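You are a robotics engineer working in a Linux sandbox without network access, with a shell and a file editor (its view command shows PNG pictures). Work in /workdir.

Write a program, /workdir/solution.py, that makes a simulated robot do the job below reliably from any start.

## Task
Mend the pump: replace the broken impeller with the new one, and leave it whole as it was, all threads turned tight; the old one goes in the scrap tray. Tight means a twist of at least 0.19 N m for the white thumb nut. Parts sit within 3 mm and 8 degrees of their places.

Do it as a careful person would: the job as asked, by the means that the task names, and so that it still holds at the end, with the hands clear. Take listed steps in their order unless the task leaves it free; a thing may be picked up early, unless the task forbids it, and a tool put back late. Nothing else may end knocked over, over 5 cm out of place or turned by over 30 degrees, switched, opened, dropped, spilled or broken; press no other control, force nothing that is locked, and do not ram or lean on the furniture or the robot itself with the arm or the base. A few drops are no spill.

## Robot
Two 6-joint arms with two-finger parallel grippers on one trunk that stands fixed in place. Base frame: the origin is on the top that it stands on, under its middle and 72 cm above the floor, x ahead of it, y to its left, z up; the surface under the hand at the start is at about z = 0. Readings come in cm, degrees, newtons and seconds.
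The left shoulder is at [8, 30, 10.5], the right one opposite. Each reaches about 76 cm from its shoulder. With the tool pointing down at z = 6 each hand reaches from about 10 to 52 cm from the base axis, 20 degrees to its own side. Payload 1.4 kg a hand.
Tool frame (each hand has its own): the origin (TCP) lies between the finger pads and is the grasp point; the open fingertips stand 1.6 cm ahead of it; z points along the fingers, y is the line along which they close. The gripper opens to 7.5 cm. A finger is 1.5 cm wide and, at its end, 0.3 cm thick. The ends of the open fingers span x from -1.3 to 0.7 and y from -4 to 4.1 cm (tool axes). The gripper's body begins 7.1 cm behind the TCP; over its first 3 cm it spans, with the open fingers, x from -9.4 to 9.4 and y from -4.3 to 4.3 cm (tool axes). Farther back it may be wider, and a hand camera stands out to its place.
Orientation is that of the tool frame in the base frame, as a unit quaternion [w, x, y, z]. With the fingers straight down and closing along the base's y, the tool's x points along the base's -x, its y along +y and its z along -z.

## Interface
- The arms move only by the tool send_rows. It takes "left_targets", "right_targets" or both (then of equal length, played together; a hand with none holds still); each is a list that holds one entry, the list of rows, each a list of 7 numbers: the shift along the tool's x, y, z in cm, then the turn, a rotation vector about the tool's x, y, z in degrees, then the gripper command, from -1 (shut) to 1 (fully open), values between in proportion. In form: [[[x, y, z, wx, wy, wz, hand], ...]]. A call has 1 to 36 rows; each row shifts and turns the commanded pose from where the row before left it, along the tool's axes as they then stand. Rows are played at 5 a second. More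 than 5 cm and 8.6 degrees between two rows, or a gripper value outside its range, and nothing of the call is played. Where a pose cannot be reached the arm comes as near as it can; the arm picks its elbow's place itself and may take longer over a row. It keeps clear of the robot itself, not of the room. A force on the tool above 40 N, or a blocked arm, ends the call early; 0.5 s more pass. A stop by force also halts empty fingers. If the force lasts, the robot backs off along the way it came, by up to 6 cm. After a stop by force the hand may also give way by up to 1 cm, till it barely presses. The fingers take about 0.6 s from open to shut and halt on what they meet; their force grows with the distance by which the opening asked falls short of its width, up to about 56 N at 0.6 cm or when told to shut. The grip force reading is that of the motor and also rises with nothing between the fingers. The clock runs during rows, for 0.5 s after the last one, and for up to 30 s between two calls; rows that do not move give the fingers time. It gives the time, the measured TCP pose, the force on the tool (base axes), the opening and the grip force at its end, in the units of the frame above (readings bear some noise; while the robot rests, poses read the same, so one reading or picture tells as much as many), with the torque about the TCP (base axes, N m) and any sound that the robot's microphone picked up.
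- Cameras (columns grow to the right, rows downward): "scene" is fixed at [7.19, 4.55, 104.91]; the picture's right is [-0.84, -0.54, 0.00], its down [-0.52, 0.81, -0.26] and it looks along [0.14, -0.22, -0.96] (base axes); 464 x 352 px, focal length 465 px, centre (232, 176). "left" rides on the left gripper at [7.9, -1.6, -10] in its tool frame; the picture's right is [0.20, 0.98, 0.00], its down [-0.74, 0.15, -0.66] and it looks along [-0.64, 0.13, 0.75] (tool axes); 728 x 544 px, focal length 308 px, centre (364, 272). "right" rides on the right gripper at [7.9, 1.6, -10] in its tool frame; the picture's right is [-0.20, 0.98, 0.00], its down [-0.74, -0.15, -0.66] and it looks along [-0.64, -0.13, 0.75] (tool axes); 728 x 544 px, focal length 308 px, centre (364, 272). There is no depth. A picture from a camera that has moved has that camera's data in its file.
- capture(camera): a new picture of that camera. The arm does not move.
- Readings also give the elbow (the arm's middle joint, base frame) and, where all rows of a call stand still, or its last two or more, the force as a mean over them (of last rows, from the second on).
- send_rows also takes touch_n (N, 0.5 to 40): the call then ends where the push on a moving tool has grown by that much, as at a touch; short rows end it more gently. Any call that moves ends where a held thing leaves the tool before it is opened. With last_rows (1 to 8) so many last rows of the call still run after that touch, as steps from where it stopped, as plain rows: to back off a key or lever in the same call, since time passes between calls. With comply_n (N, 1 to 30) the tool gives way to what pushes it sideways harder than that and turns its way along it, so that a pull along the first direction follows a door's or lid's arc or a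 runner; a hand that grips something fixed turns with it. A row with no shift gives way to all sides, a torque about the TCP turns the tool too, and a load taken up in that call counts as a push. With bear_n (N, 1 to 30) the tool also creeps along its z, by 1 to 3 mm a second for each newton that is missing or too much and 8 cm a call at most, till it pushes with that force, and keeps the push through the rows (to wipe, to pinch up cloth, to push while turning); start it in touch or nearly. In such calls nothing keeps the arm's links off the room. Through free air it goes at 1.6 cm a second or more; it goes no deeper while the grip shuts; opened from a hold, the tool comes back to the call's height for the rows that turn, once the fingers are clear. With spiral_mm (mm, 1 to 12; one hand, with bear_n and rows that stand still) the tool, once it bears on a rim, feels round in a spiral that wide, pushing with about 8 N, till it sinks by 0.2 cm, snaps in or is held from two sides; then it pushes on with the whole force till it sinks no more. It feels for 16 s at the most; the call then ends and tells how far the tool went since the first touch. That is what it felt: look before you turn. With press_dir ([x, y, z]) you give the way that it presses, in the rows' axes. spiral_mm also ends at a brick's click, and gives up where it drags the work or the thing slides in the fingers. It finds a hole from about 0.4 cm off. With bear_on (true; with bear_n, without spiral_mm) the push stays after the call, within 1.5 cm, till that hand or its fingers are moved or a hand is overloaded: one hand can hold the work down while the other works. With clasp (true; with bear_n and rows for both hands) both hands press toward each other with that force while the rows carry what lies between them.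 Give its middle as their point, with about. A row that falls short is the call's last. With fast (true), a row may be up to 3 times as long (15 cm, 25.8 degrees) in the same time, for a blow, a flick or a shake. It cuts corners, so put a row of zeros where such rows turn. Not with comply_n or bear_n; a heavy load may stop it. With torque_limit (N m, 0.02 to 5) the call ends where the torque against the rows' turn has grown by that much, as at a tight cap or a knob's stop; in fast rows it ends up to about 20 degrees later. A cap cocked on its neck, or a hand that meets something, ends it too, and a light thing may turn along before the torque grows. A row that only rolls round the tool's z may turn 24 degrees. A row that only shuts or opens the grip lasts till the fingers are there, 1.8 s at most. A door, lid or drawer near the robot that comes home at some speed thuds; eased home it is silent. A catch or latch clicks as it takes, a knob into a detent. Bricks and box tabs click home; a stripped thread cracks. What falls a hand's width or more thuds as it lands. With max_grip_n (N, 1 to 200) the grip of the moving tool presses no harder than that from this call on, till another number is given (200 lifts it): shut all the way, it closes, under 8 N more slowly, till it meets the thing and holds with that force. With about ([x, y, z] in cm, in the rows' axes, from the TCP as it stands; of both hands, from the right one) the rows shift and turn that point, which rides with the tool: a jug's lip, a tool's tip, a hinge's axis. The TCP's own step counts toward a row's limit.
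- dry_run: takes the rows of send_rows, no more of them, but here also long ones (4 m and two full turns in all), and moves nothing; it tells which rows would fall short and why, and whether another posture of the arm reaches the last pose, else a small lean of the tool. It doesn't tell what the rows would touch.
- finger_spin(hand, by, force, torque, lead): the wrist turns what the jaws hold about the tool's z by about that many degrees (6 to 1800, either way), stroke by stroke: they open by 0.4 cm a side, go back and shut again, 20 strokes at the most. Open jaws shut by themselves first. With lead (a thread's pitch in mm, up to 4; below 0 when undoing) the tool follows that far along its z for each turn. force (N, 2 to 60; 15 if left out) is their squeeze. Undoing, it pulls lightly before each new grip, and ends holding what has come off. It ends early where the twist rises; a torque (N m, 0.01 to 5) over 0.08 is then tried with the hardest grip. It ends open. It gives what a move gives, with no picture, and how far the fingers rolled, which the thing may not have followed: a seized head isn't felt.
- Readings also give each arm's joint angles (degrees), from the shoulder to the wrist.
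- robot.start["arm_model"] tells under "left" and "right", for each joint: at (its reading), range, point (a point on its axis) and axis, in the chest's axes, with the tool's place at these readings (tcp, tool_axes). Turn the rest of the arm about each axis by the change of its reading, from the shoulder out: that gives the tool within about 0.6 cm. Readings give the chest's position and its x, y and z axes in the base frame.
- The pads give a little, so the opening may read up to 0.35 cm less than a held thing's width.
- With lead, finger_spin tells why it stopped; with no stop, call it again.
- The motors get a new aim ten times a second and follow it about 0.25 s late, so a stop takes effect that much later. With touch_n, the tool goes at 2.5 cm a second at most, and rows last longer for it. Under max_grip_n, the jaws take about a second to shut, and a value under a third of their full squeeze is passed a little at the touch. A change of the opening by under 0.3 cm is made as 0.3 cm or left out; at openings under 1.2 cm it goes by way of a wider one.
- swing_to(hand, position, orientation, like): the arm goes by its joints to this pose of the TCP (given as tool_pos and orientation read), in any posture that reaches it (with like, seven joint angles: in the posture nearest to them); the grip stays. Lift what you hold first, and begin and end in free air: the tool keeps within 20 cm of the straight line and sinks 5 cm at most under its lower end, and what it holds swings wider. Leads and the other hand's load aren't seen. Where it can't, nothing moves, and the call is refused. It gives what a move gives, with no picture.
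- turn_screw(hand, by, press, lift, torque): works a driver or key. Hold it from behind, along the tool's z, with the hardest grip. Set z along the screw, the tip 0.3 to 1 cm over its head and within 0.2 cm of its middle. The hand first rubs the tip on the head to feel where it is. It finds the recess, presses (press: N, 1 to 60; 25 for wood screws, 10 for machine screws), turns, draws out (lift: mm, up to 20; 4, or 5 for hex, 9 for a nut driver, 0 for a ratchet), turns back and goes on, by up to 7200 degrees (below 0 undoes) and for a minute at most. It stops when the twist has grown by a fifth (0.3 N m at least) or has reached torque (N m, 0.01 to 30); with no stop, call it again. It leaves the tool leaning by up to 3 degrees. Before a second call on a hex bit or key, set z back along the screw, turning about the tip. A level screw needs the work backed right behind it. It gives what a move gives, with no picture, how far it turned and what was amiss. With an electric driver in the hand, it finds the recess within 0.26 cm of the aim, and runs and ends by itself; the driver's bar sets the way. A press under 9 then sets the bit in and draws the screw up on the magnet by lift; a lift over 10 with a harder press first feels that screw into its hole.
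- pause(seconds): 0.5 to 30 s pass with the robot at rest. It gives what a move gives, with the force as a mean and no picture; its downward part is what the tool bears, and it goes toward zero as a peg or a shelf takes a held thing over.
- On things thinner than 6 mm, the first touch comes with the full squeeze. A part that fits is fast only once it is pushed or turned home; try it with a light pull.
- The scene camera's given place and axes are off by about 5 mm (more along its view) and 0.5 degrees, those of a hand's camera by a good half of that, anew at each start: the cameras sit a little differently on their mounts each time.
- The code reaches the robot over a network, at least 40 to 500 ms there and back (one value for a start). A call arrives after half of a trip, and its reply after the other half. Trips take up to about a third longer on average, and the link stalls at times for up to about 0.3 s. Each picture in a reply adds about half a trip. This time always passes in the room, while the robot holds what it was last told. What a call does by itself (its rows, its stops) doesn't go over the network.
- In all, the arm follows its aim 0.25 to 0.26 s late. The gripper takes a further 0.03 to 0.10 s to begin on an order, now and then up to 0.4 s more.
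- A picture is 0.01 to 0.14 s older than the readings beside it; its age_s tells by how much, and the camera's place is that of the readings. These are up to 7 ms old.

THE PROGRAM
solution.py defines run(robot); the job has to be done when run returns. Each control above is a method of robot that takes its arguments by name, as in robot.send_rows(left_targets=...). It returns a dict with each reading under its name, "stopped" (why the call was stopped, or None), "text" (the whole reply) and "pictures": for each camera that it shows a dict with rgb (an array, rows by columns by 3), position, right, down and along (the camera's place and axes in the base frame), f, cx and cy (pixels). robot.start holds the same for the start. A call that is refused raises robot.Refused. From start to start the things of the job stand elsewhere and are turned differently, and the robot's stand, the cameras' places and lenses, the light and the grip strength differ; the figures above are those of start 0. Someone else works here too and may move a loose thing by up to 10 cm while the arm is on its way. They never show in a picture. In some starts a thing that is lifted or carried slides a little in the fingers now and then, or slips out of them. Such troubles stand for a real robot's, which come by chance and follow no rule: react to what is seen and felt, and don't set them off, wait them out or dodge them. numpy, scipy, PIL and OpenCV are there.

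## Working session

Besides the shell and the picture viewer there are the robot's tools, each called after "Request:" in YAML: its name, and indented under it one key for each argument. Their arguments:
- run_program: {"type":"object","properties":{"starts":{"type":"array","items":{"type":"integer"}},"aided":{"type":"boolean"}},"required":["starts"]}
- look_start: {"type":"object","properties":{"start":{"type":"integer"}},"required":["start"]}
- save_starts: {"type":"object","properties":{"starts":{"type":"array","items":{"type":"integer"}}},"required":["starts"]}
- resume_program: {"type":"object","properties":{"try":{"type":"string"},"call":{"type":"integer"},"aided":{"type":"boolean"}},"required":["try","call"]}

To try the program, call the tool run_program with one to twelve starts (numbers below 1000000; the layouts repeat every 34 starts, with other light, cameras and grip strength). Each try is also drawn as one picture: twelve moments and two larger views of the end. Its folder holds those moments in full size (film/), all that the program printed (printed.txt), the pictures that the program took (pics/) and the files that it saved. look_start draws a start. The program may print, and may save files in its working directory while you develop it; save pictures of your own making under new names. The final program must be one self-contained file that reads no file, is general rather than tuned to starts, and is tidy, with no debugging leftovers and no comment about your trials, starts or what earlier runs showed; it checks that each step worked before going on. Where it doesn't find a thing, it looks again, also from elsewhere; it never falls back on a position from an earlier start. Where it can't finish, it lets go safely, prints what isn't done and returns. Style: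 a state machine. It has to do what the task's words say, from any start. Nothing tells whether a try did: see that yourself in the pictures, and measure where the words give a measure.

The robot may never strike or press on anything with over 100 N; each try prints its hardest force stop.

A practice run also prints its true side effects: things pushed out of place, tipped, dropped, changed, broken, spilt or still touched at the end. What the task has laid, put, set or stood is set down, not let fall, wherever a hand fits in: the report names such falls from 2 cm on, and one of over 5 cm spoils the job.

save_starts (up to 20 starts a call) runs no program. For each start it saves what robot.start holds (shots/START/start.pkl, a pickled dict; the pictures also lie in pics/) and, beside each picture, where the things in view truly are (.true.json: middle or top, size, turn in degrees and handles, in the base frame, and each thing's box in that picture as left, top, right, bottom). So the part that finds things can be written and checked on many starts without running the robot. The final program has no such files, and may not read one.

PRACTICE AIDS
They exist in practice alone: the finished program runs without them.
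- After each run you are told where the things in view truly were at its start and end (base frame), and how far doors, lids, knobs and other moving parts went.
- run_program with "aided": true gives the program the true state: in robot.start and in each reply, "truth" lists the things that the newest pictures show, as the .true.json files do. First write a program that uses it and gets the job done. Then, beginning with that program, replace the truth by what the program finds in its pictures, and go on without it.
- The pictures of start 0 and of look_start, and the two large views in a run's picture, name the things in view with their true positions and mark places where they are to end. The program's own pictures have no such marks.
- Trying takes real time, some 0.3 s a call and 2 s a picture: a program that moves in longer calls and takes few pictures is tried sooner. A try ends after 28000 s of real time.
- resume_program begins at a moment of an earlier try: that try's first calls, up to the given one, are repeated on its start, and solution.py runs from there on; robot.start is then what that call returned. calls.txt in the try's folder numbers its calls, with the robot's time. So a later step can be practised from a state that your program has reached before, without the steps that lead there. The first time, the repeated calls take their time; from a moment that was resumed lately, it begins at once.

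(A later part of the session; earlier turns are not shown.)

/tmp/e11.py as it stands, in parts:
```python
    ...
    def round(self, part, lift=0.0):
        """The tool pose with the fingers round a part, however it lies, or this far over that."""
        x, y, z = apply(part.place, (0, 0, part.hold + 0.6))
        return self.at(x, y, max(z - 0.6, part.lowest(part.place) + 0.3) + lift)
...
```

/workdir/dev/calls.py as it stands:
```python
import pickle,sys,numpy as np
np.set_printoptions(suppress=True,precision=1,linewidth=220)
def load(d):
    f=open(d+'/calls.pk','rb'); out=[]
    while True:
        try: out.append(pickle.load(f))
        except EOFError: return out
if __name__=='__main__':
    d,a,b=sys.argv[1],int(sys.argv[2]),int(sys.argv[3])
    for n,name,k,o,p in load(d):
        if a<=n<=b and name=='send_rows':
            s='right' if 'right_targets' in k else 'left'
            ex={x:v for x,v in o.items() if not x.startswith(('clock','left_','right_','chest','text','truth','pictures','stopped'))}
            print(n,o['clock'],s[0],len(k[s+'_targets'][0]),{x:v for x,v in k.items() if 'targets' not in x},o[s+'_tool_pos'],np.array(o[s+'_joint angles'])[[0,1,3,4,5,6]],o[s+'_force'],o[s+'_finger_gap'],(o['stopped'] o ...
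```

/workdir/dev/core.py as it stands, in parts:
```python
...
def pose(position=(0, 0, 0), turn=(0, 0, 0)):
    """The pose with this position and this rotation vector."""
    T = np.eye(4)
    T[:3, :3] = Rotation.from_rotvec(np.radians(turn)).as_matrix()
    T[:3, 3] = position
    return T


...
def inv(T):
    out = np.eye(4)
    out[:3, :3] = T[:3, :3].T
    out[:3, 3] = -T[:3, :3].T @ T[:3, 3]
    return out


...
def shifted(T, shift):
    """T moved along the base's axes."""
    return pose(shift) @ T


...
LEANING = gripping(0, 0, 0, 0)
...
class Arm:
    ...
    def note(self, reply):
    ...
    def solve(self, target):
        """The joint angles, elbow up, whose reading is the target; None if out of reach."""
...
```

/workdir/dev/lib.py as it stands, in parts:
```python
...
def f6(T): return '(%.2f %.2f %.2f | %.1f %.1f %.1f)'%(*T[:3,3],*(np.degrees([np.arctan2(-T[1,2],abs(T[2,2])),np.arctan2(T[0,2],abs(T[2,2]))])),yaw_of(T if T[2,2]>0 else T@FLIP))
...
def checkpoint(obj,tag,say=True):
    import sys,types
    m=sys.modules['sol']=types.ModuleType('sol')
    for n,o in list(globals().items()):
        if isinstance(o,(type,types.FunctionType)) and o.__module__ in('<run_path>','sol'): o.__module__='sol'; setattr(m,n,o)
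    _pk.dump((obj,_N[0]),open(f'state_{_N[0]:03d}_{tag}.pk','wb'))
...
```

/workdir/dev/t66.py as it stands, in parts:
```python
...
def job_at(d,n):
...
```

```bash
cd /workdir; cat > dev/t80.py <<'E'
"""command vs reading per call, from a checkpoint. usage: run first last"""
import sys
from t66 import *
from calls import load
d,a,b=sys.argv[1],int(sys.argv[2]),int(sys.argv[3])
fs=sorted((int(f.split('_')[2]),f) for f in glob.glob(d+'/state_*') if int(f.split('_')[2])<a)
n0=fs[-1][0]; job=job_at(d,a); A={w.arm.side:w.arm for w in job.workers}
for n,name,k,o,p in load(d):
    if n0<n<=b and name=='send_rows':
        s='right' if 'right_targets' in k else 'left'; arm=A[s]; arm.note(o)
        for row in k[s+'_targets'][0]: arm.command=arm.command@pose(row[:3],row[3:6])
        if o['stopped'] or any('out of reach' in x for x in o): arm.command=arm.read.copy()
        elif 'bear_n' in k:
            went=(arm.read-arm.command)[:3,3]*(1 if 'spiral_mm' in k else (0,0,1)); arm.command=shifted(arm.command,went-(0,0,k['bear_n']/26))
        if n>=a:
            j=arm.solve(arm.command); G=arm.read@inv(LEANING); C=arm.command@inv(LEANING); lag=C[:3,3]-G[:3,3]
            print(n,len(k[s+'_targets'][0]),'cmd',f6(C),'lag',lag,'across %.2f'%(lag@G[:3,1]),'dj',(j-arm.solve(arm.read)).round(1),'F',arm.force,arm.gap)
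E
python3 dev/t80.py runs/034_start1042 309 347
```

```text
309 6 cmd (21.60 1.15 11.24 | 5.2 0.6 119.8) lag [-0.  -0.3 -0.3] across 0.18 dj [-0.4  0.6 -0.3  1.  -0.6 -0.8] F [0.  0.5 0.6] 2.33
310 3 cmd (21.71 1.05 11.38 | 5.4 0.4 119.2) lag [ 0.  -0.2 -0. ] across 0.06 dj [-0.4  0.4 -0.5  0.8 -0.5 -0.2] F [0.8 3.9 0.8] 2.33
311 4 cmd (21.77 0.92 11.14 | 5.2 0.6 118.9) lag [-0.  -0.2 -0.2] across 0.15 dj [-0.5  0.5 -0.1  0.6 -0.7 -0.2] F [-0.2  1.3  1. ] 2.33
312 4 cmd (21.75 0.83 10.92 | 5.0 0.9 118.8) lag [ 0.  -0.  -0.1] across 0.01 dj [-0.4  0.6 -0.4  0.5 -0.8 -0.2] F [1.2 2.5 0.6] 2.33
313 4 cmd (21.78 0.95 10.91 | 5.1 1.0 118.7) lag [ 0.  -0.  -0.1] across 0.00 dj [-0.4  0.6 -0.4  0.4 -0.6  0.1] F [-1.8 -3.  -1.5] 2.33
314 4 cmd (21.78 1.00 10.89 | 5.1 1.0 118.6) lag [-0.   0.  -0.2] across -0.01 dj [-0.3  0.6 -0.4  0.3 -0.6  0.2] F [-2.4 -1.9 -1.6] 2.33
315 4 cmd (21.77 1.04 10.87 | 5.1 1.0 118.6) lag [ 0.   0.  -0.2] across -0.02 dj [-0.4  0.6 -0.3  0.2 -0.6  0.2] F [-1.6 -2.5 -2.3] 2.33
316 4 cmd (21.78 1.03 10.86 | 5.2 1.0 118.5) lag [ 0.  -0.  -0.2] across -0.02 dj [-0.4  0.6 -0.2  0.2 -0.6  0.3] F [-2.1 -3.1 -1. ] 2.33
318 3 cmd (21.74 1.06 10.71 | 5.2 0.8 118.2) lag [ 0.1 -0.1 -0.1] across -0.03 dj [-0.4  0.5 -0.5  0.4 -0.5  0.5] F [1.8 2.9 1.4] 2.33
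319 3 cmd (21.76 1.04 10.45 | 5.2 0.7 117.9) lag [ 0.  -0.  -0.1] across -0.01 dj [-0.2  0.4 -0.3  0.2 -0.3  0.7] F [0.9 2.8 0.5] 2.33
321 3 cmd (21.72 1.09 10.18 | 5.2 0.5 117.6) lag [ 0.   0.  -0.2] across -0.04 dj [-0.1  0.5 -0.2  0.  -0.1  0.5] F [1.6 1.7 4.6] 2.33
322 3 cmd (21.72 1.13 9.92 | 5.2 0.4 117.4) lag [ 0.1  0.  -0.4] across -0.10 dj [-0.2  0.8 -0.1 -0.3  0.   0.7] F [1.2 1.6 9.5] 2.33
323 7 cmd (21.72 1.13 10.15 | 5.2 0.4 117.4) lag [ 0.1  0.  -0.2] across -0.10 dj [-0.1  0.6 -0.3  0.1  0.1  0.6] F [-1.5 -4.4  1.6] 2.33
324 5 cmd (21.77 1.21 9.91 | 5.2 0.4 117.4) lag [-0.   0.  -0.3] across 0.01 dj [-0.6 -0.9  1.9 -1.8 -1.3 -1.3] F [-1.4 -5.5  8.9] 2.33
325 12 cmd (21.73 1.22 9.68 | 5.0 0.7 -2.9) lag [ 0.5 -0.2 -0.4] across -0.18 dj [-0.6 -0.9  2.1 -2.   0.6  1.6] F [-1.4 -3.6  9.2] 2.33
326 6 cmd (21.84 1.16 10.47 | 5.1 0.5 -3.1) lag [ 0.4 -0.2  0.3] across -0.15 dj [-0.5 -1.5  1.3 -1.3  0.7  0.7] F [-2.3 -6.1 -7.9] 2.33
327 1 cmd (21.83 1.16 10.02 | 5.1 0.5 -3.1) lag [ 0.5 -0.2 -0.1] across -0.15 dj [-0.5 -1.5  2.1 -2.1  0.7  0.7] F [0.4 1.9 6.7] 2.33
328 15 cmd (21.55 1.19 9.87 | 5.1 0.5 159.6) lag [-0.3 -1.3 -1. ] across 1.41 dj [-0.6 -0.5  2.7  0.4 -0.2 -1.2] F [-1.   0.6 21.5] 3.93
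330 2 cmd (21.57 1.05 9.69 | 5.1 0.5 159.5) lag [ 0.1 -0.1 -1. ] across 0.16 dj [-0.6 -0.4  2.8 -2.3 -0.6 -1.2] F [-2.4 -1.7 24.5] 0.0
331 16 cmd (21.55 1.12 9.60 | 5.3 0.5 -40.4) lag [ 0.2 -0.3 -1. ] across -0.20 dj [-0.5 -0.3  2.7 -2.  -0.1  1.6] F [-0.9 -3.2 23.9] 0.0
332 1 cmd (21.55 1.12 9.60 | 5.3 0.5 -40.4) lag [-0.1 -0.7 -1.1] across -0.64 dj [-0.6 -0.4  2.9 -1.4 -0.4  0.5] F [-0.4 -3.6 23.2] 1.49
333 11 cmd (21.69 1.74 13.79 | 5.9 -0.4 -39.6) lag [-0.2 -1.1 -0.1] across -0.97 dj [-0.6 -1.6  2.1  0.3 -0.1 -0. ] F [-1.5 -4.6 -2.1] 1.49
334 1 cmd (21.69 1.74 13.79 | 5.9 -0.4 -39.6) lag [-0.2 -1.  -0. ] across -0.90 dj [-0.5 -1.5  1.9  0.3 -0.1 -0.1] F [ 0.3  0.7 -0.6] 7.5
335 16 cmd (21.53 1.04 14.02 | 5.3 0.5 60.4) lag [-0.2 -0.8  0.1] across -0.20 dj [-0.4 -1.5  1.5  0.3 -0.4 -0.5] F [2.  3.  1.6] 7.5
338 1 cmd (21.53 1.04 14.02 | 5.3 0.5 60.4) lag [-0.1 -0.9  0.1] across -0.32 dj [-0.7 -1.6  1.6  0.3 -0.6 -0.5] F [2.  3.7 1.4] 3.99
339 9 cmd (21.64 1.22 13.02 | 5.3 0.5 60.3) lag [-0.2 -0.8  0.1] across -0.28 dj [-0.6 -1.6  1.5  0.3 -0.5 -0.4] F [2.3 3.1 1.3] 3.99
341 8 cmd (21.58 1.23 11.11 | 5.1 0.5 159.4) lag [-0.4 -1.1 -0.1] across 1.15 dj [-0.7 -1.1  1.5  1.2 -0.6 -1.2] F [0.6 0.9 1.4] 3.99
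342 3 cmd (21.59 1.24 9.91 | 5.1 0.5 159.4) lag [-0.3 -1.  -0.9] across 1.15 dj [-0.6 -0.3  2.4  0.1 -0.6 -1. ] F [-0.2  0.2 22.8] 3.99
343 8 cmd (21.59 1.24 9.91 | 5.1 0.5 159.5) lag [-0.3 -0.9 -1. ] across 1.05 dj [-0.6 -0.5  2.7 -0.4 -0.6 -1. ] F [-1.1 -0.5 20.7] 3.99
345 2 cmd (21.65 1.15 9.77 | 5.1 0.5 159.5) lag [-0.  -0.2 -1. ] across 0.30 dj [-0.7 -0.6  3.  -2.2 -1.  -1.3] F [-1.8 -1.1 21.9] 0.0
346 16 cmd (21.63 1.22 9.69 | 5.3 0.5 -40.5) lag [-0.6  0.4 -1. ] across -0.16 dj [-0.4 -0.4  2.7 -2.5 -3.   1.7] F [-0.2 -4.5 21.6] 0.0
347 1 cmd (21.63 1.22 9.69 | 5.3 0.5 -40.5) lag [-0.8  0.1 -1. ] across -0.51 dj [-0.4 -0.2  2.5 -1.8 -3.   0.8] F [ 1.9 -1.8 23.3] 1.49
```

```bash
cd /workdir; for s in 1029 1032 1045 1047 1052 1053 1039 1022; do echo "=== $s"; grep -E "first touch|did not|does not|held up|not where|slipped|stopped|trim" runs/034_start$s/log.txt | sed -E "s/\(.*\) lag=/lag=/; s/the right tool went since the first touch//" | cut -c1-150 | head -24; done; grep -n "inside\|entry" src/e_bench.py
```

```text
=== 1029
  #32 t=80.0 touch lag=[0. 0. 0.] F=[ 1.9 -1.4  3.1] Tz=-0.01 gap=1.61 stopped in row 11 (left hand): the force on the tool changed by as muc  | 
  #71 t=211.8 touch lag=[0. 0. 0.] F=[-2. -3.  0.] Tz=0.0 gap=2.35 stopped in row 13 (right hand): the force on the tool changed by as mu  | 
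  #106 t=329.5 touch lag=[0. 0. 0.] F=[-2.6  0.2  1.3] Tz=0.0 gap=2.32 stopped in row 14 (right hand): the force on the tool changed by as mu  | 
  #149 t=461.0 touch lag=[0. 0. 0.] F=[-3.4 -4.5 -0.8] Tz=-0.05 gap=2.37 stopped in row 10 (right hand): the force on the tool changed by as mu  | 
  #171 t=497.2 touch lag=[0. 0. 0.] F=[-3.5 -2.   0.2] Tz=0.05 gap=3.4 stopped in row 12 (right hand): the force on the tool changed by as mu  | 
  #194 t=534.4 touch lag=[0. 0. 0.] F=[-4.9 -2.9 -0.4] Tz=-0.04 gap=1.59 stopped in row 12 (right hand): the force on the tool changed by as mu  | 
  #216 t=572.2 touch lag=[0. 0. 0.] F=[-2.2 -0.4  3.4] Tz=0.02 gap=1.68 stopped in row 12 (right hand): the force on the tool changed by as mu  | 
  #262 t=656.1 press lag=[-0.    0.01 -0.3 ] F=[-2.5 -1.2 13.3] Tz=-0.03 gap=1.68  {'': [0.11, 0.14, 0.02]} | 
  #295 t=714.7 press lag=[ 0.    0.02 -0.3 ] F=[-3.  -2.2 11.6] Tz=-0.03 gap=1.68  {'': [0.08, 0.12, 0.03]} | 
  #330 t=776.4 press lag=[ 0.02 -0.01 -0.3 ] F=[-3.3 -2.1 11.8] Tz=-0.03 gap=1.68  {'': [0.14, 0.14, 0.01]} | 
  #363 t=835.2 press lag=[-0.    0.02 -0.3 ] F=[-2.3 -1.3 12.9] Tz=-0.05 gap=1.68  {'': [0.08, 0.13, 0.03]} | 
fit_new_impeller: the new impeller does not go on
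  #369 t=848.1 touch lag=[0. 0. 0.] F=[-1.4 -2.   0.1] Tz=0.01 gap=1.68 stopped in row 12 (right hand): the force on the tool changed by as mu  | 
  #418 t=932.0 press lag=[-0.01  0.03 -0.3 ] F=[-2.7 -4.7  9.5] Tz=-0.02 gap=1.66  {'': [0.07, 0.13, 0.03]} | 
  #456 t=996.9 press lag=[ 0.03  0.02 -0.29] F=[-4.3 -0.6 13.8] Tz=-0.02 gap=1.66  {'': [0.11, 0.14, 0.01]} | 
  #490 t=1057.2 press lag=[ 0.03  0.03 -0.29] F=[-3.9  0.4 12.8] Tz=-0.04 gap=1.63  {'': [0.1, 0.12, 0.01]} | 
fit_new_impeller: the right hand is held up
  #494 trim [ 0.21  1.03 -0.13  0.16 -1.4  -0.42]
  #497 t=1071.0 touch lag=[0. 0. 0.] F=[-2.3 -3.1 -1.2] Tz=-0.02 gap=1.63 stopped in row 11 (right hand): the force on the tool changed by as mu  | 
  #540 t=1147.0 press lag=[ 0.01  0.02 -0.3 ] F=[-2.8 -2.7 10.2] Tz=-0.04 gap=1.59  {'': [0.05, 0.15, 0.02]} | 
  #573 t=1204.9 press lag=[ 0.03  0.02 -0.29] F=[-3.9 -0.8 12.9] Tz=-0.04 gap=1.59  {'': [0.03, 0.12, 0.02]} | 
fit_new_impeller: the right hand is held up
  #577 trim [ 0.57  1.14 -0.39  0.31 -0.77  0.05]
  #580 t=1218.2 touch lag=[0. 0. 0.] F=[-0.4  0.4  1.5] Tz=-0.01 gap=1.59 stopped in row 12 (right hand): the force on the tool changed by as mu  | 
=== 1032
  #31 t=70.0 touch lag=[0. 0. 0.] F=[-0.6  0.6  1.2] Tz=0.05 gap=1.66 stopped in row 11 (left hand): the force on the tool changed by as muc  | 
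  #71 t=201.6 touch lag=[0. 0. 0.] F=[-3.8  0.9  1.7] Tz=-0.01 gap=2.37 stopped in row 12 (right hand): the force on the tool changed by as mu  | 
  #105 t=313.3 touch lag=[0. 0. 0.] F=[-3.  -2.3  3.4] Tz=-0.01 gap=2.33 stopped in row 9 (right hand): the force on the tool changed by as muc  | 
  #138 t=426.5 touch lag=[0. 0. 0.] F=[-4.1 -0.5  0.1] Tz=0.0 gap=2.37 stopped in row 13 (right hand): the force on the tool changed by as mu  | 
  #155 t=456.6 touch lag=[0. 0. 0.] F=[-0.4  0.9  1.1] Tz=-0.04 gap=3.37 stopped in row 13 (right hand): the force on the tool changed by as mu  | 
  #192 t=524.1 touch lag=[0. 0. 0.] F=[2.2 0.4 2. ] Tz=-0.02 gap=1.55 stopped in row 13 (right hand): the force on the tool changed by as mu  | 
  #209 t=552.8 touch lag=[0. 0. 0.] F=[ 2.5 -0.8  2.5] Tz=-0.04 gap=1.66 stopped in row 11 (right hand): the force on the tool changed by as mu  | 
  #355 t=821.2 stroke lag=[0. 0. 0.] F=[3.7 2.2 4.1] Tz=-0.3 gap=2.33 stopped in row 21 (right hand): the torque grew by the amount asked; t  | 
  #361 trim [-0.92  0.11  0.38  0.77 -0.28  2.65]
  #391 t=889.9 press lag=[ 0.04  0.04 -0.3 ] F=[ 0.5 -0.2 12.8] Tz=0.0 gap=2.33  {'': [0.01, 0.05, -0.27]} | 
screw_on_nut: the fingers did not get thumb nut 2
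screw_on_nut: the fingers did not get thumb nut 2
screw_on_nut: the fingers did not get thumb nut 2
  #463 t=1043.8 touch lag=[0. 0. 0.] F=[-2.2 -3.5 -0.8] Tz=0.0 gap=2.29 stopped in row 11 (right hand): the force on the tool changed by as mu  | 
  #491 t=1096.7 press lag=[ 0.06  0.02 -0.31] F=[-1.6  2.4  8.6] Tz=-0.04 gap=2.33  {'': [0.03, 0.03, -0.23]} | 
  #522 t=1199.2 stroke lag=[0. 0. 0.] F=[-1.4 -1.8  1.1] Tz=-0.24 gap=2.37 stopped in row 10 (right hand): the torque grew by the amount asked; t  | 
  #585 t=1345.4 stroke lag=[0. 0. 0.] F=[-1.6  0.   1.9] Tz=-0.28 gap=2.41 stopped in row 10 (right hand): the torque grew by the amount asked; t  | 
  #591 trim [ 1.   -0.29 -0.1   0.46  0.27  2.67]
=== 1045
  #30 t=75.9 touch lag=[0. 0. 0.] F=[-2.2  3.6 -0.3] Tz=0.02 gap=1.58 stopped in row 12 (left hand): the force on the tool changed by as muc  | 
  #68 t=212.2 touch lag=[0. 0. 0.] F=[-1.6 -0.4  0.7] Tz=-0.01 gap=2.34 stopped in row 11 (right hand): the force on the tool changed by as mu  | 
  #102 t=334.2 touch lag=[0. 0. 0.] F=[-4.7 -1.5 -0.1] Tz=0.03 gap=2.38 stopped in row 13 (right hand): the force on the tool changed by as mu  | 
  #136 t=458.2 touch lag=[0. 0. 0.] F=[-3.9 -2.8 -1.3] Tz=0.05 gap=2.32 stopped in row 13 (right hand): the force on the tool changed by as mu  | 
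  #153 t=492.7 touch lag=[0. 0. 0.] F=[-0.9  0.2  0.8] Tz=-0.05 gap=3.36 stopped in row 12 (right hand): the force on the tool changed by as mu  | 
  #171 t=526.1 touch lag=[0. 0. 0.] F=[-4.1 -3.2 -1.2] Tz=0.01 gap=1.58 stopped in row 11 (right hand): the force on the tool changed by as mu  | 
  #188 t=560.2 touch lag=[0. 0. 0.] F=[-1.8 -0.7  1.6] Tz=0.02 gap=1.67 stopped in row 11 (right hand): the force on the tool changed by as mu  | 
screw_on_nut: the thumb nut 1 is not where it was
screw_on_nut: the fingers did not get the thumb nut 1
  #306 t=826.1 touch lag=[0. 0. 0.] F=[-0.1  0.2  2.7] Tz=0.01 gap=2.34 stopped in row 20 (right hand): the force on the tool changed by as mu  | 
  #334 t=889.0 press lag=[-0.01  0.09 -0.29] F=[-5.3 -3.7 10.6] Tz=-0.01 gap=2.32  {'': [0.01, 0.08, -0.29]} | 
screw_on_nut: the fingers did not get thumb nut 1
  #365 t=959.9 touch lag=[0. 0. 0.] F=[-2.9 -1.6  0. ] Tz=-0.01 gap=2.38 stopped in row 14 (right hand): the force on the tool changed by as mu  | 
  #424 t=1116.3 stroke lag=[0. 0. 0.] F=[ 0.  -0.9  0.3] Tz=-0.27 gap=2.34 stopped in row 10 (right hand): the torque grew by the amount asked; t  | 
  #440 trim [-0.63 -0.25  0.04  1.14 -0.61  2.72]
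  #459 t=1189.1 press lag=[ 0.01  0.07 -0.29] F=[-6.6 -4.7  8.3] Tz=-0.24 gap=2.38  {'': [0.0, 0.06, -0.25]} | 
screw_on_nut: the fingers did not get thumb nut 2
  #470 trim [ 1.27 -0.07 -0.36 -0.71 -0.03 -1.11]
  #505 t=1329.0 stroke lag=[0. 0. 0.] F=[ 0.1 -0.3  0.9] Tz=-0.33 gap=2.32 stopped in row 10 (right hand): the torque grew by the amount asked; t  | 
  #511 trim [-0.72 -0.42  0.18  0.94 -0.46  3.28]
  #565 t=1490.0 stroke lag=[0. 0. 0.] F=[ 0.3 -0.5  0.5] Tz=-0.24 gap=2.38 stopped in row 10 (right hand): the torque grew by the amount asked; t  | 
  #570 trim [ 0.94 -0.38 -0.04  0.59  0.52  2.14]
=== 1047
  #31 t=77.3 touch lag=[0. 0. 0.] F=[-1.9  2.8 -0.6] Tz=-0.01 gap=1.66 stopped in row 10 (left hand): the force on the tool changed by as muc  | 
  #68 t=205.9 touch lag=[0. 0. 0.] F=[-3.8 -2.5 -0.1] Tz=0.02 gap=2.33 stopped in row 11 (right hand): the force on the tool changed by as mu  | 
  #102 t=321.1 touch lag=[0. 0. 0.] F=[-2.6 -5.1 -0.8] Tz=-0.02 gap=2.33 stopped in row 12 (right hand): the force on the tool changed by as mu  | 
  #135 t=436.4 touch lag=[0. 0. 0.] F=[-2.6 -4.7 -0.5] Tz=0.01 gap=2.37 stopped in row 10 (right hand): the force on the tool changed by as mu  | 
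  #151 t=464.7 touch lag=[0. 0. 0.] F=[-3.3 -0.6 -0.5] Tz=0.0 gap=3.4 stopped in row 13 (right hand): the force on the tool changed by as mu  | 
  #189 t=533.6 touch lag=[0. 0. 0.] F=[0.3 0.5 3.9] Tz=-0.03 gap=1.59 stopped in row 12 (right hand): the force on the tool changed by as mu  | 
  #206 t=564.3 touch lag=[0. 0. 0.] F=[-2.6 -0.1  2.8] Tz=0.04 gap=1.66 stopped in row 12 (right hand): the force on the tool changed by as mu  | 
  #346 t=838.9 stroke lag=[0. 0. 0.] F=[-2.5 -3.  -2.7] Tz=-0.33 gap=2.37 stopped in row 10 (right hand): the torque grew by the amount asked; t  | 
  #409 t=994.7 stroke lag=[0. 0. 0.] F=[-1.9  0.   0.8] Tz=-0.25 gap=2.37 stopped in row 9 (right hand): the torque grew by the amount asked; th  | 
  #444 t=1060.3 press lag=[-0.02  0.13 -0.28] F=[-3.7 -5.8  7.9] Tz=0.03 gap=2.33  {'': [-0.03, 0.08, -0.28]} | 
screw_on_nut: the fingers did not get thumb nut 3
  #455 trim [ 0.79 -1.19 -0.28  0.12 -0.43  1.36]
  #488 t=1180.3 stroke lag=[0. 0. 0.] F=[3.2 2.9 3.8] Tz=-0.32 gap=2.33 stopped in row 23 (right hand): the torque grew by the amount asked; t  | 
  #494 trim [ 1.08 -0.26 -0.17  0.64  0.59  2.36]
=== 1052
  #35 t=80.9 touch lag=[0. 0. 0.] F=[-3.   3.5 -1.2] Tz=0.01 gap=1.58 stopped in row 9 (left hand): the force on the tool changed by as much  | 
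  #72 t=209.0 touch lag=[0. 0. 0.] F=[-2.2 -1.2  0.9] Tz=0.03 gap=2.38 stopped in row 12 (right hand): the force on the tool changed by as mu  | 
  #106 t=325.2 touch lag=[0. 0. 0.] F=[-2.4 -0.8  1.6] Tz=0.03 gap=2.38 stopped in row 14 (right hand): the force on the tool changed by as mu  | 
  #144 t=453.5 touch lag=[0. 0. 0.] F=[-2.7 -2.2 -0.1] Tz=0.0 gap=2.38 stopped in row 15 (right hand): the force on the tool changed by as mu  | 
  #162 t=485.0 touch lag=[0. 0. 0.] F=[-3.4 -2.2  1. ] Tz=0.02 gap=3.38 stopped in row 11 (right hand): the force on the tool changed by as mu  | 
  #181 t=516.6 touch lag=[0. 0. 0.] F=[-4.2 -3.6 -0.2] Tz=-0.01 gap=1.55 stopped in row 12 (right hand): the force on the tool changed by as mu  | 
  #197 t=546.0 touch lag=[0. 0. 0.] F=[-1.9  0.1  1.9] Tz=0.01 gap=1.58 stopped in row 10 (right hand): the force on the tool changed by as mu  | 
  #250 t=646.3 press lag=[-0.02 -0.12 -0.33] F=[1.5 1.8 8.6] Tz=0.03 gap=1.51  {'': [0.39, -0.11, -0.02]} | 
  #269 trim [-0.42  1.13  0.73 -0.19  0.71 -1.18]
  #349 t=855.5 stroke lag=[0. 0. 0.] F=[-2.1  0.1  0.1] Tz=-0.26 gap=2.38 stopped in row 10 (right hand): the torque grew by the amount asked; t  | 
  #419 t=1016.5 stroke lag=[0. 0. 0.] F=[-2.3 -0.6  0.5] Tz=-0.31 gap=2.38 stopped in row 9 (right hand): the torque grew by the amount asked; th  | 
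  #425 trim [ 0.45 -0.76  0.06  1.01  0.1   2.89]
  #432 t=1038.9 dropped lag=[0. 0. 0.] F=[ 0.3  0.9 -0.3] Tz=-0.02 gap=0.0 stopped in row 5 (right hand): the held thing left the tool; the comma  | 
screw_on_nut: the thumb nut 3 slipped out of the fingers
  #448 t=1094.7 touch lag=[0. 0. 0.] F=[-0.2 -0.4  0.7] Tz=-0.02 gap=2.3 stopped in row 19 (right hand): the force on the tool changed by as mu  | 
  #461 t=1138.1 touch lag=[0. 0. 0.] F=[ 0.3 -2.9  5.7] Tz=-0.04 gap=2.38 stopped in row 15 (right hand): the force on the tool changed by as mu  | 
  #499 t=1210.3 press lag=[-0.02  0.02 -0.3 ] F=[-0.8 -0.8 11.7] Tz=-0.03 gap=2.34  {'': [0.09, 0.13, 0.02]} | 
  #534 t=1271.5 press lag=[ 0.03  0.01 -0.31] F=[-4.2 -1.4 12.4] Tz=-0.02 gap=2.34  {'': [0.08, 0.13, -0.02]} | 
screw_on_nut: the fingers did not get thumb nut 3
screw_on_nut: the fingers did not get thumb nut 3
screw_on_nut: the fingers did not get thumb nut 3
screw_on_nut: the right arm was stopped: stopped in row 2 (right hand): the force on the tool passed its limit at 61 N (the readings are from after th
  #665 t=1493.6 touch lag=[0. 0. 0.] F=[-3.2 -2.   1.5] Tz=0.0 gap=2.38 stopped in row 9 (right hand): the force on the tool changed by as muc {'stops
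  #697 t=1555.9 press lag=[-0.02  0.03 -0.3 ] F=[-1.7 -3.   7.5] Tz=-0.01 gap=2.38  {'': [0.05, 0.15, 0.02], 'stops so far': '1, the hardest at 61 N'}
=== 1053
  #51 t=164.8 touch lag=[0. 0. 0.] F=[-1.3  0.3  2.7] Tz=0.0 gap=2.38 stopped in row 13 (right hand): the force on the tool changed by as mu  | 
  #85 t=288.2 touch lag=[0. 0. 0.] F=[1.9 2.3 2.2] Tz=0.04 gap=2.34 stopped in row 11 (right hand): the force on the tool changed by as mu  | 
  #118 t=412.3 touch lag=[0. 0. 0.] F=[2.  2.1 1.3] Tz=-0.04 gap=2.38 stopped in row 10 (right hand): the force on the tool changed by as mu  | 
  #134 t=442.9 touch lag=[0. 0. 0.] F=[-1.6 -2.8 -0.3] Tz=-0.01 gap=3.33 stopped in row 10 (right hand): the force on the tool changed by as mu  | 
  #151 t=475.0 touch lag=[0. 0. 0.] F=[-2.5 -2.9  0.1] Tz=0.0 gap=1.54 stopped in row 13 (right hand): the force on the tool changed by as mu  | 
  #168 t=508.8 touch lag=[0. 0. 0.] F=[-2.5  0.3  2.3] Tz=0.03 gap=1.57 stopped in row 14 (right hand): the force on the tool changed by as mu  | 
  #305 t=757.3 press lag=[-0.    0.03 -0.3 ] F=[ 3.9  0.  13.2] Tz=-0.01 gap=2.34  {'': [-0.06, -0.18, -0.3]} | 
screw_on_nut: the fingers did not get thumb nut 1
  #354 t=898.1 stroke lag=[0. 0. 0.] F=[2.  0.9 2.7] Tz=-0.28 gap=2.34 stopped in row 22 (right hand): the torque grew by the amount asked; t  | 
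  #422 t=1075.0 stroke lag=[0. 0. 0.] F=[-5.5 -1.   0.8] Tz=-0.24 gap=2.38 stopped in row 10 (right hand): the torque grew by the amount asked; t  | 
  #490 t=1241.1 stroke lag=[0. 0. 0.] F=[-0.9  0.5  1.8] Tz=-0.28 gap=2.34 stopped in row 10 (right hand): the torque grew by the amount asked; t  | 
=== 1039
  #54 t=170.1 touch lag=[0. 0. 0.] F=[-2.2 -1.6 -1.1] Tz=0.0 gap=2.34 stopped in row 12 (right hand): the force on the tool changed by as mu  | 
  #91 t=298.7 touch lag=[0. 0. 0.] F=[-1.8 -2.1 -0.5] Tz=-0.02 gap=2.34 stopped in row 11 (right hand): the force on the tool changed by as mu  | 
  #124 t=417.8 touch lag=[0. 0. 0.] F=[-3.5 -0.3  1. ] Tz=0.03 gap=2.38 stopped in row 13 (right hand): the force on the tool changed by as mu  | 
  #142 t=452.6 touch lag=[0. 0. 0.] F=[-2.6 -3.1 -1. ] Tz=0.0 gap=3.38 stopped in row 12 (right hand): the force on the tool changed by as mu  | 
  #179 t=527.8 touch lag=[0. 0. 0.] F=[-4.1 -1.1  0.1] Tz=-0.03 gap=1.51 stopped in row 13 (right hand): the force on the tool changed by as mu  | 
  #196 t=559.9 touch lag=[0. 0. 0.] F=[-1.7  0.1  1.3] Tz=0.03 gap=1.58 stopped in row 10 (right hand): the force on the tool changed by as mu  | 
  #340 t=861.7 stroke lag=[0. 0. 0.] F=[0.  1.1 0.4] Tz=-0.29 gap=2.34 stopped in row 10 (right hand): the torque grew by the amount asked; t  | 
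screw_on_nut: the thumb nut 2 is not where it was
  #419 t=1061.6 stroke lag=[0. 0. 0.] F=[-1.   1.4  0.1] Tz=-0.3 gap=2.3 stopped in row 12 (right hand): the torque grew by the amount asked; t  | 
  #426 trim [ 0.59 -0.59  0.15  0.37 -0.08  2.98]
  #452 t=1130.3 press lag=[-0.02  0.01 -0.3 ] F=[ 4.1 -0.4 10.8] Tz=-0.04 gap=2.38  {'': [-0.14, -0.24, -0.26]} | 
  #483 t=1240.7 stroke lag=[0. 0. 0.] F=[-0.9  0.2  0.3] Tz=-0.28 gap=2.34 stopped in row 10 (right hand): the torque grew by the amount asked; t  | 
=== 1022
  #45 t=154.2 touch lag=[0. 0. 0.] F=[-2.9  4.9 -0.1] Tz=-0.01 gap=2.34 stopped in row 12 (left hand): the force on the tool changed by as muc  | 
  #86 t=281.5 touch lag=[0. 0. 0.] F=[-3.4  0.5  0. ] Tz=0.0 gap=2.34 stopped in row 12 (left hand): the force on the tool changed by as muc  | 
  #135 t=423.6 touch lag=[0. 0. 0.] F=[-2.2  1.7  0.2] Tz=0.0 gap=2.39 stopped in row 14 (left hand): the force on the tool changed by as muc  | 
  #154 t=457.4 touch lag=[0. 0. 0.] F=[ 2.8 -1.9  3. ] Tz=-0.02 gap=3.33 stopped in row 13 (left hand): the force on the tool changed by as muc  | 
  #170 t=483.9 touch lag=[0. 0. 0.] F=[ 1.6 -2.   0.7] Tz=0.03 gap=1.54 stopped in row 6 (left hand): the force on the tool changed by as much  | 
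  #188 t=515.0 touch lag=[0. 0. 0.] F=[-2.5  2.9 -0.8] Tz=-0.03 gap=1.61 stopped in row 13 (left hand): the force on the tool changed by as muc  | 
  #209 t=562.3 touch lag=[0. 0. 0.] F=[2.5 1.8 3.8] Tz=-0.01 gap=1.67 stopped in row 13 (right hand): the force on the tool changed by as mu  | 
  #399 t=910.4 stroke lag=[0. 0. 0.] F=[-0.1  3.3  0.9] Tz=-0.27 gap=2.38 stopped in row 5 (left hand): the torque grew by the amount asked; the  | 
  #406 trim [-0.98 -0.87  0.31  0.71 -0.43  2.22]
  #491 t=1103.4 stroke lag=[0. 0. 0.] F=[ 1.5 -2.1  1.4] Tz=-0.3 gap=2.34 stopped in row 16 (left hand): the torque grew by the amount asked; th  | 
  #497 trim [-0.62 -0.93  0.33  0.91 -0.07  2.51]
  #504 t=1127.5 dropped lag=[0. 0. 0.] F=[-0.5 -0.5 -1.7] Tz=0.04 gap=0.0 stopped in row 11 (left hand): the held thing left the tool; the comma  | 
screw_on_nut: the thumb nut 3 slipped out of the fingers
  #587 t=1320.4 stroke lag=[0. 0. 0.] F=[ 0.5 -0.4  0.2] Tz=-0.34 gap=2.34 stopped in row 4 (left hand): the torque grew by the amount asked; the  | 
  #592 trim [-1.02 -0.46  0.05  0.43  0.28  2.34]
6:    def __init__(self, name, outline, seat, radius, height, width, hold, entry, inside, period, yaws=(0,), tilts=(0,), warmth=0):
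14:        self.entry = entry    # how far over its seat it meets its stud or shaft,
15:        self.inside = inside  # and under which height it counts as on it
128:                          width=2.4, hold=0.45, entry=0.8, inside=0.7, period=30, tilts=(0, 38, 90, 180), warmth=-0.3)
131:                          width=3.4, hold=1.3, entry=1.4, inside=1.1, period=360, yaws=range(-60, 60, 5),
134:                        width=1.6, hold=0.3, entry=0.8, inside=0.5, period=360, tilts=(0, 90, 180), warmth=0.5)
136:                                   width=1.65, hold=1.6, entry=3.8, inside=3.5, period=60, yaws=yaws, tilts=(0, 131))
```

```bash
cd /workdir; n=$(grep -n "== fit_new_impeller" runs/034_start1029/log.txt | head -1 | cut -d: -f1); sed -n "$((n)),$((n+62))p" runs/034_start1029/log.txt | grep -v "firm" | sed -E "s/the right tool went since the first touch//" | cut -c1-170; grep -n "first touch\|height\|fit_new" runs/034_start1029/log.txt | grep -v " touch lag" | sed -n 1,80p | grep "height\|fit_new" | tr -d '\n' | cut -c1-1800
```

```text
== fit_new_impeller #218 t=574.7
  #221 see new impeller 0.75 n=155 (27.89 8.04 -0.00 | -0.4 0.6 -11.4) | 
  #223 see new impeller 0.79 n=151 (27.75 8.15 -0.01 | -0.3 0.6 -11.3) | 
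  #230 t=596.3 shut (27.97 7.88 1.27 | -0.9 -0.7 109.7) lag=[ 0.14 -0.16  0.04] F=[-0.1  1.  -0.9] Tz=0.02 gap=1.68   | 
  #233 see load 0.60 n=108 (25.12 4.46 12.96 | 0.4 0.1 -23.8) | 
  #235 see load 0.52 n=107 (19.54 -4.42 12.70 | -0.4 -0.8 -58.5) | 
  #235 see pump 0.69 n=226 (19.46 -3.82 0.03 | 0.1 0.2 -119.2) | 
  #243 see load 0.54 n=107 (19.86 -4.02 10.86 | -0.5 -1.2 -59.2) | 
  #243 see pump 0.69 n=216 (19.52 -3.86 0.07 | 0.2 0.2 -119.5) | 
  #243 lined (array([ 0.27,  0.21,  4.28,  0.74, -1.06,  0.28]), 614.8)
  #250 see load 0.59 n=110 (19.51 -4.58 11.08 | 2.2 -2.0 -61.8) | 
  #250 see pump 0.69 n=216 (19.46 -3.86 0.11 | 0.2 0.3 -119.5) | 
  #250 lined (array([ 0.61, -0.35,  4.47,  2.84,  0.97, -2.32]), 624.0)
  #257 see load 0.53 n=108 (19.94 -3.93 10.76 | -4.2 -0.2 -56.9) | 
  #257 see pump 0.71 n=217 (19.36 -3.83 0.12 | 0.1 0.2 -119.1) | 
  #257 lined (array([ 0.35,  0.43,  4.14, -2.05, -3.73,  2.15]), 633.2)
  #258 see load 0.61 n=108 (19.94 -3.93 10.76 | -4.3 -0.2 -57.0) | 
  #258 see pump 0.73 n=217 (19.35 -3.83 0.14 | 0.1 0.3 -119.1) | 
  #258 lined (array([ 0.35,  0.43,  4.12, -2.04, -3.74,  2.16]), 633.2)
  #260 sunk (array([ 0.44, -0.11,  3.78, -2.08, -5.04,  2.96]), array([-0.1, -1. ,  7.2]))
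  #261 t=639.3 press (19.41 -4.42 11.61 | -6.4 -0.9 64.6) lag=[ 0.34 -0.12 -0.2 ] F=[-1.   0.3  7.2] Tz=0.06 gap=1.68   | 
  #261 height 3.78
  #262 t=656.1 press (19.67 -4.37 11.60 | -8.2 -0.5 63.7) lag=[-0.    0.01 -0.3 ] F=[-2.5 -1.2 13.3] Tz=-0.03 gap=1.68  {'': [0.11, 0.14, 0.02]} | 
  #262 height 3.76
  #271 see load 0.57 n=107 (19.75 -3.89 11.08 | -0.4 -1.0 -59.2) | 
  #271 see pump 0.66 n=218 (19.42 -3.84 0.09 | 0.2 0.2 -119.4) | 
  #271 lined (array([ 0.18,  0.23,  4.51,  0.64, -0.84,  0.17]), 667.3)
  #278 see load 0.50 n=107 (19.81 -4.03 10.94 | -1.0 -1.1 -59.8) | 
  #278 see pump 0.65 n=217 (19.47 -3.86 0.10 | 0.2 0.0 -119.4) | 
  #278 lined (array([ 0.29,  0.2 ,  4.36,  0.41, -1.42, -0.34]), 676.5)
  #285 see load 0.55 n=108 (19.66 -4.20 11.13 | -0.9 -1.0 -58.8) | 
  #285 see pump 0.68 n=217 (19.39 -3.72 0.05 | 0.6 0.1 -119.4) | 
  #285 lined (array([ 0.47, -0.01,  4.6 ,  0.44, -1.28,  0.63]), 686.0)
  #290 see load 0.56 n=108 (19.77 -4.08 10.65 | -2.5 -2.3 -58.1) | 
  #290 see pump 0.74 n=211 (19.40 -3.85 0.08 | 0.1 0.2 -119.3) | 
  #290 lined (array([ 0.37,  0.16,  4.09,  0.64, -3.36,  1.23]), 691.6)
  #293 sunk (array([ 0.48,  0.14,  3.85,  1.64, -5.21,  1.42]), array([-1.3, -1.3,  7.9]))
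  #294 t=697.9 press (19.58 -4.37 11.60 | -4.7 -3.9 62.8) lag=[-0.36 -0.84 -0.09] F=[0.1 0.2 8.7] Tz=0.1 gap=1.68   | 
  #294 height 3.84
  #295 t=714.7 press (19.82 -4.36 11.60 | -6.9 -3.1 61.8) lag=[ 0.    0.02 -0.3 ] F=[-3.  -2.2 11.6] Tz=-0.03 gap=1.68  {'': [0.08, 0.12, 0.03]} | 
  #295 height 3.84
  #304 see load 0.52 n=108 (19.75 -4.14 11.00 | -0.9 -0.9 -59.1) | 
  #304 see pump 0.68 n=216 (19.57 -3.86 0.10 | 0.3 -0.0 -119.6) | 
  #304 lined (array([ 0.28,  0.06,  4.38,  0.3 , -1.23,  0.46]), 726.0)
  #311 see load 0.54 n=108 (19.89 -4.23 11.07 | -1.0 -1.4 -59.3) | 
  #311 see pump 0.70 n=218 (19.44 -3.84 0.11 | 0.3 0.0 -119.4) | 
  #311 lined (array([ 0.52,  0.22,  4.44,  0.64, -1.57,  0.12]), 735.4)
  #318 see load 0.51 n=107 (19.90 -4.02 11.06 | -1.1 -1.2 -59.7) | 
  #318 see pump 0.69 n=218 (19.39 -3.78 0.09 | 0.4 0.2 -119.5) | 
  #318 lined (array([ 0.39,  0.34,  4.45,  0.5 , -1.51, -0.29]), 744.7)
155:== fit_new_impeller #218 t=574.7182:  #261 height 3.78184:  #262 height 3.76203:  #294 height 3.84205:  #295 height 3.84224:  #329 height 3.82226:  #330 height 3.81245:  #362 height 3.74247:  #363 height 3.76248:fit_new_impeller: the new impeller does not go on255:== fit_new_impeller #371 t=850.5282:  #417 height 3.73284:  #418 height 3.75303:  #455 height 3.93305:  #456 height 3.95324:  #489 height 3.77326:  #490 height 3.73327:fit_new_impeller: the right hand is held up335:== fit_new_impeller #499 t=1073.4362:  #539 height 3.87364:  #540 height 3.85383:  #572 height 3.84385:  #573 height 3.79386:fit_new_impeller: the right hand is held up394:== fit_new_impeller #582 t=1220.6421:  #628 height 3.76423:  #629 height 2.08425:  #630 height 1.97427:  #631 height 1.18428:fit_new_impeller: the new impeller does not go home437:== fit_new_impeller #640 t=1339.1464:  #687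 height 3.59466:  #688 height 3.54467:fit_new_impeller: the right hand is held up475:== fit_new_impeller #697 t=1436.6502:  #741 height 3.58504:  #742 height 3.54523:  #769 height 4.2525:  #770 height 4.18544:  #801 height 3.58546:  #802 height 3.54547:fit_new_impeller: the right hand is held up555:== fit_new_impeller #811 t=1641.4578:  #848 height 2.25580:  #849 height -0.13601:  #868 height 0.74603:  #869 height 0.75622:  #895 height 0.83624:  #896 height 0.15626:  #897 height -0.53657:  #944 height 1.55659:  #945 height 0.3661:  #946 height 0.19690:  #991 height 0.78692:  #992 height 0.27743:  #1075 height 0.76745:  #1076 height 0.75764:  #1108 height 0.85766:  #1109 height 0.8
```

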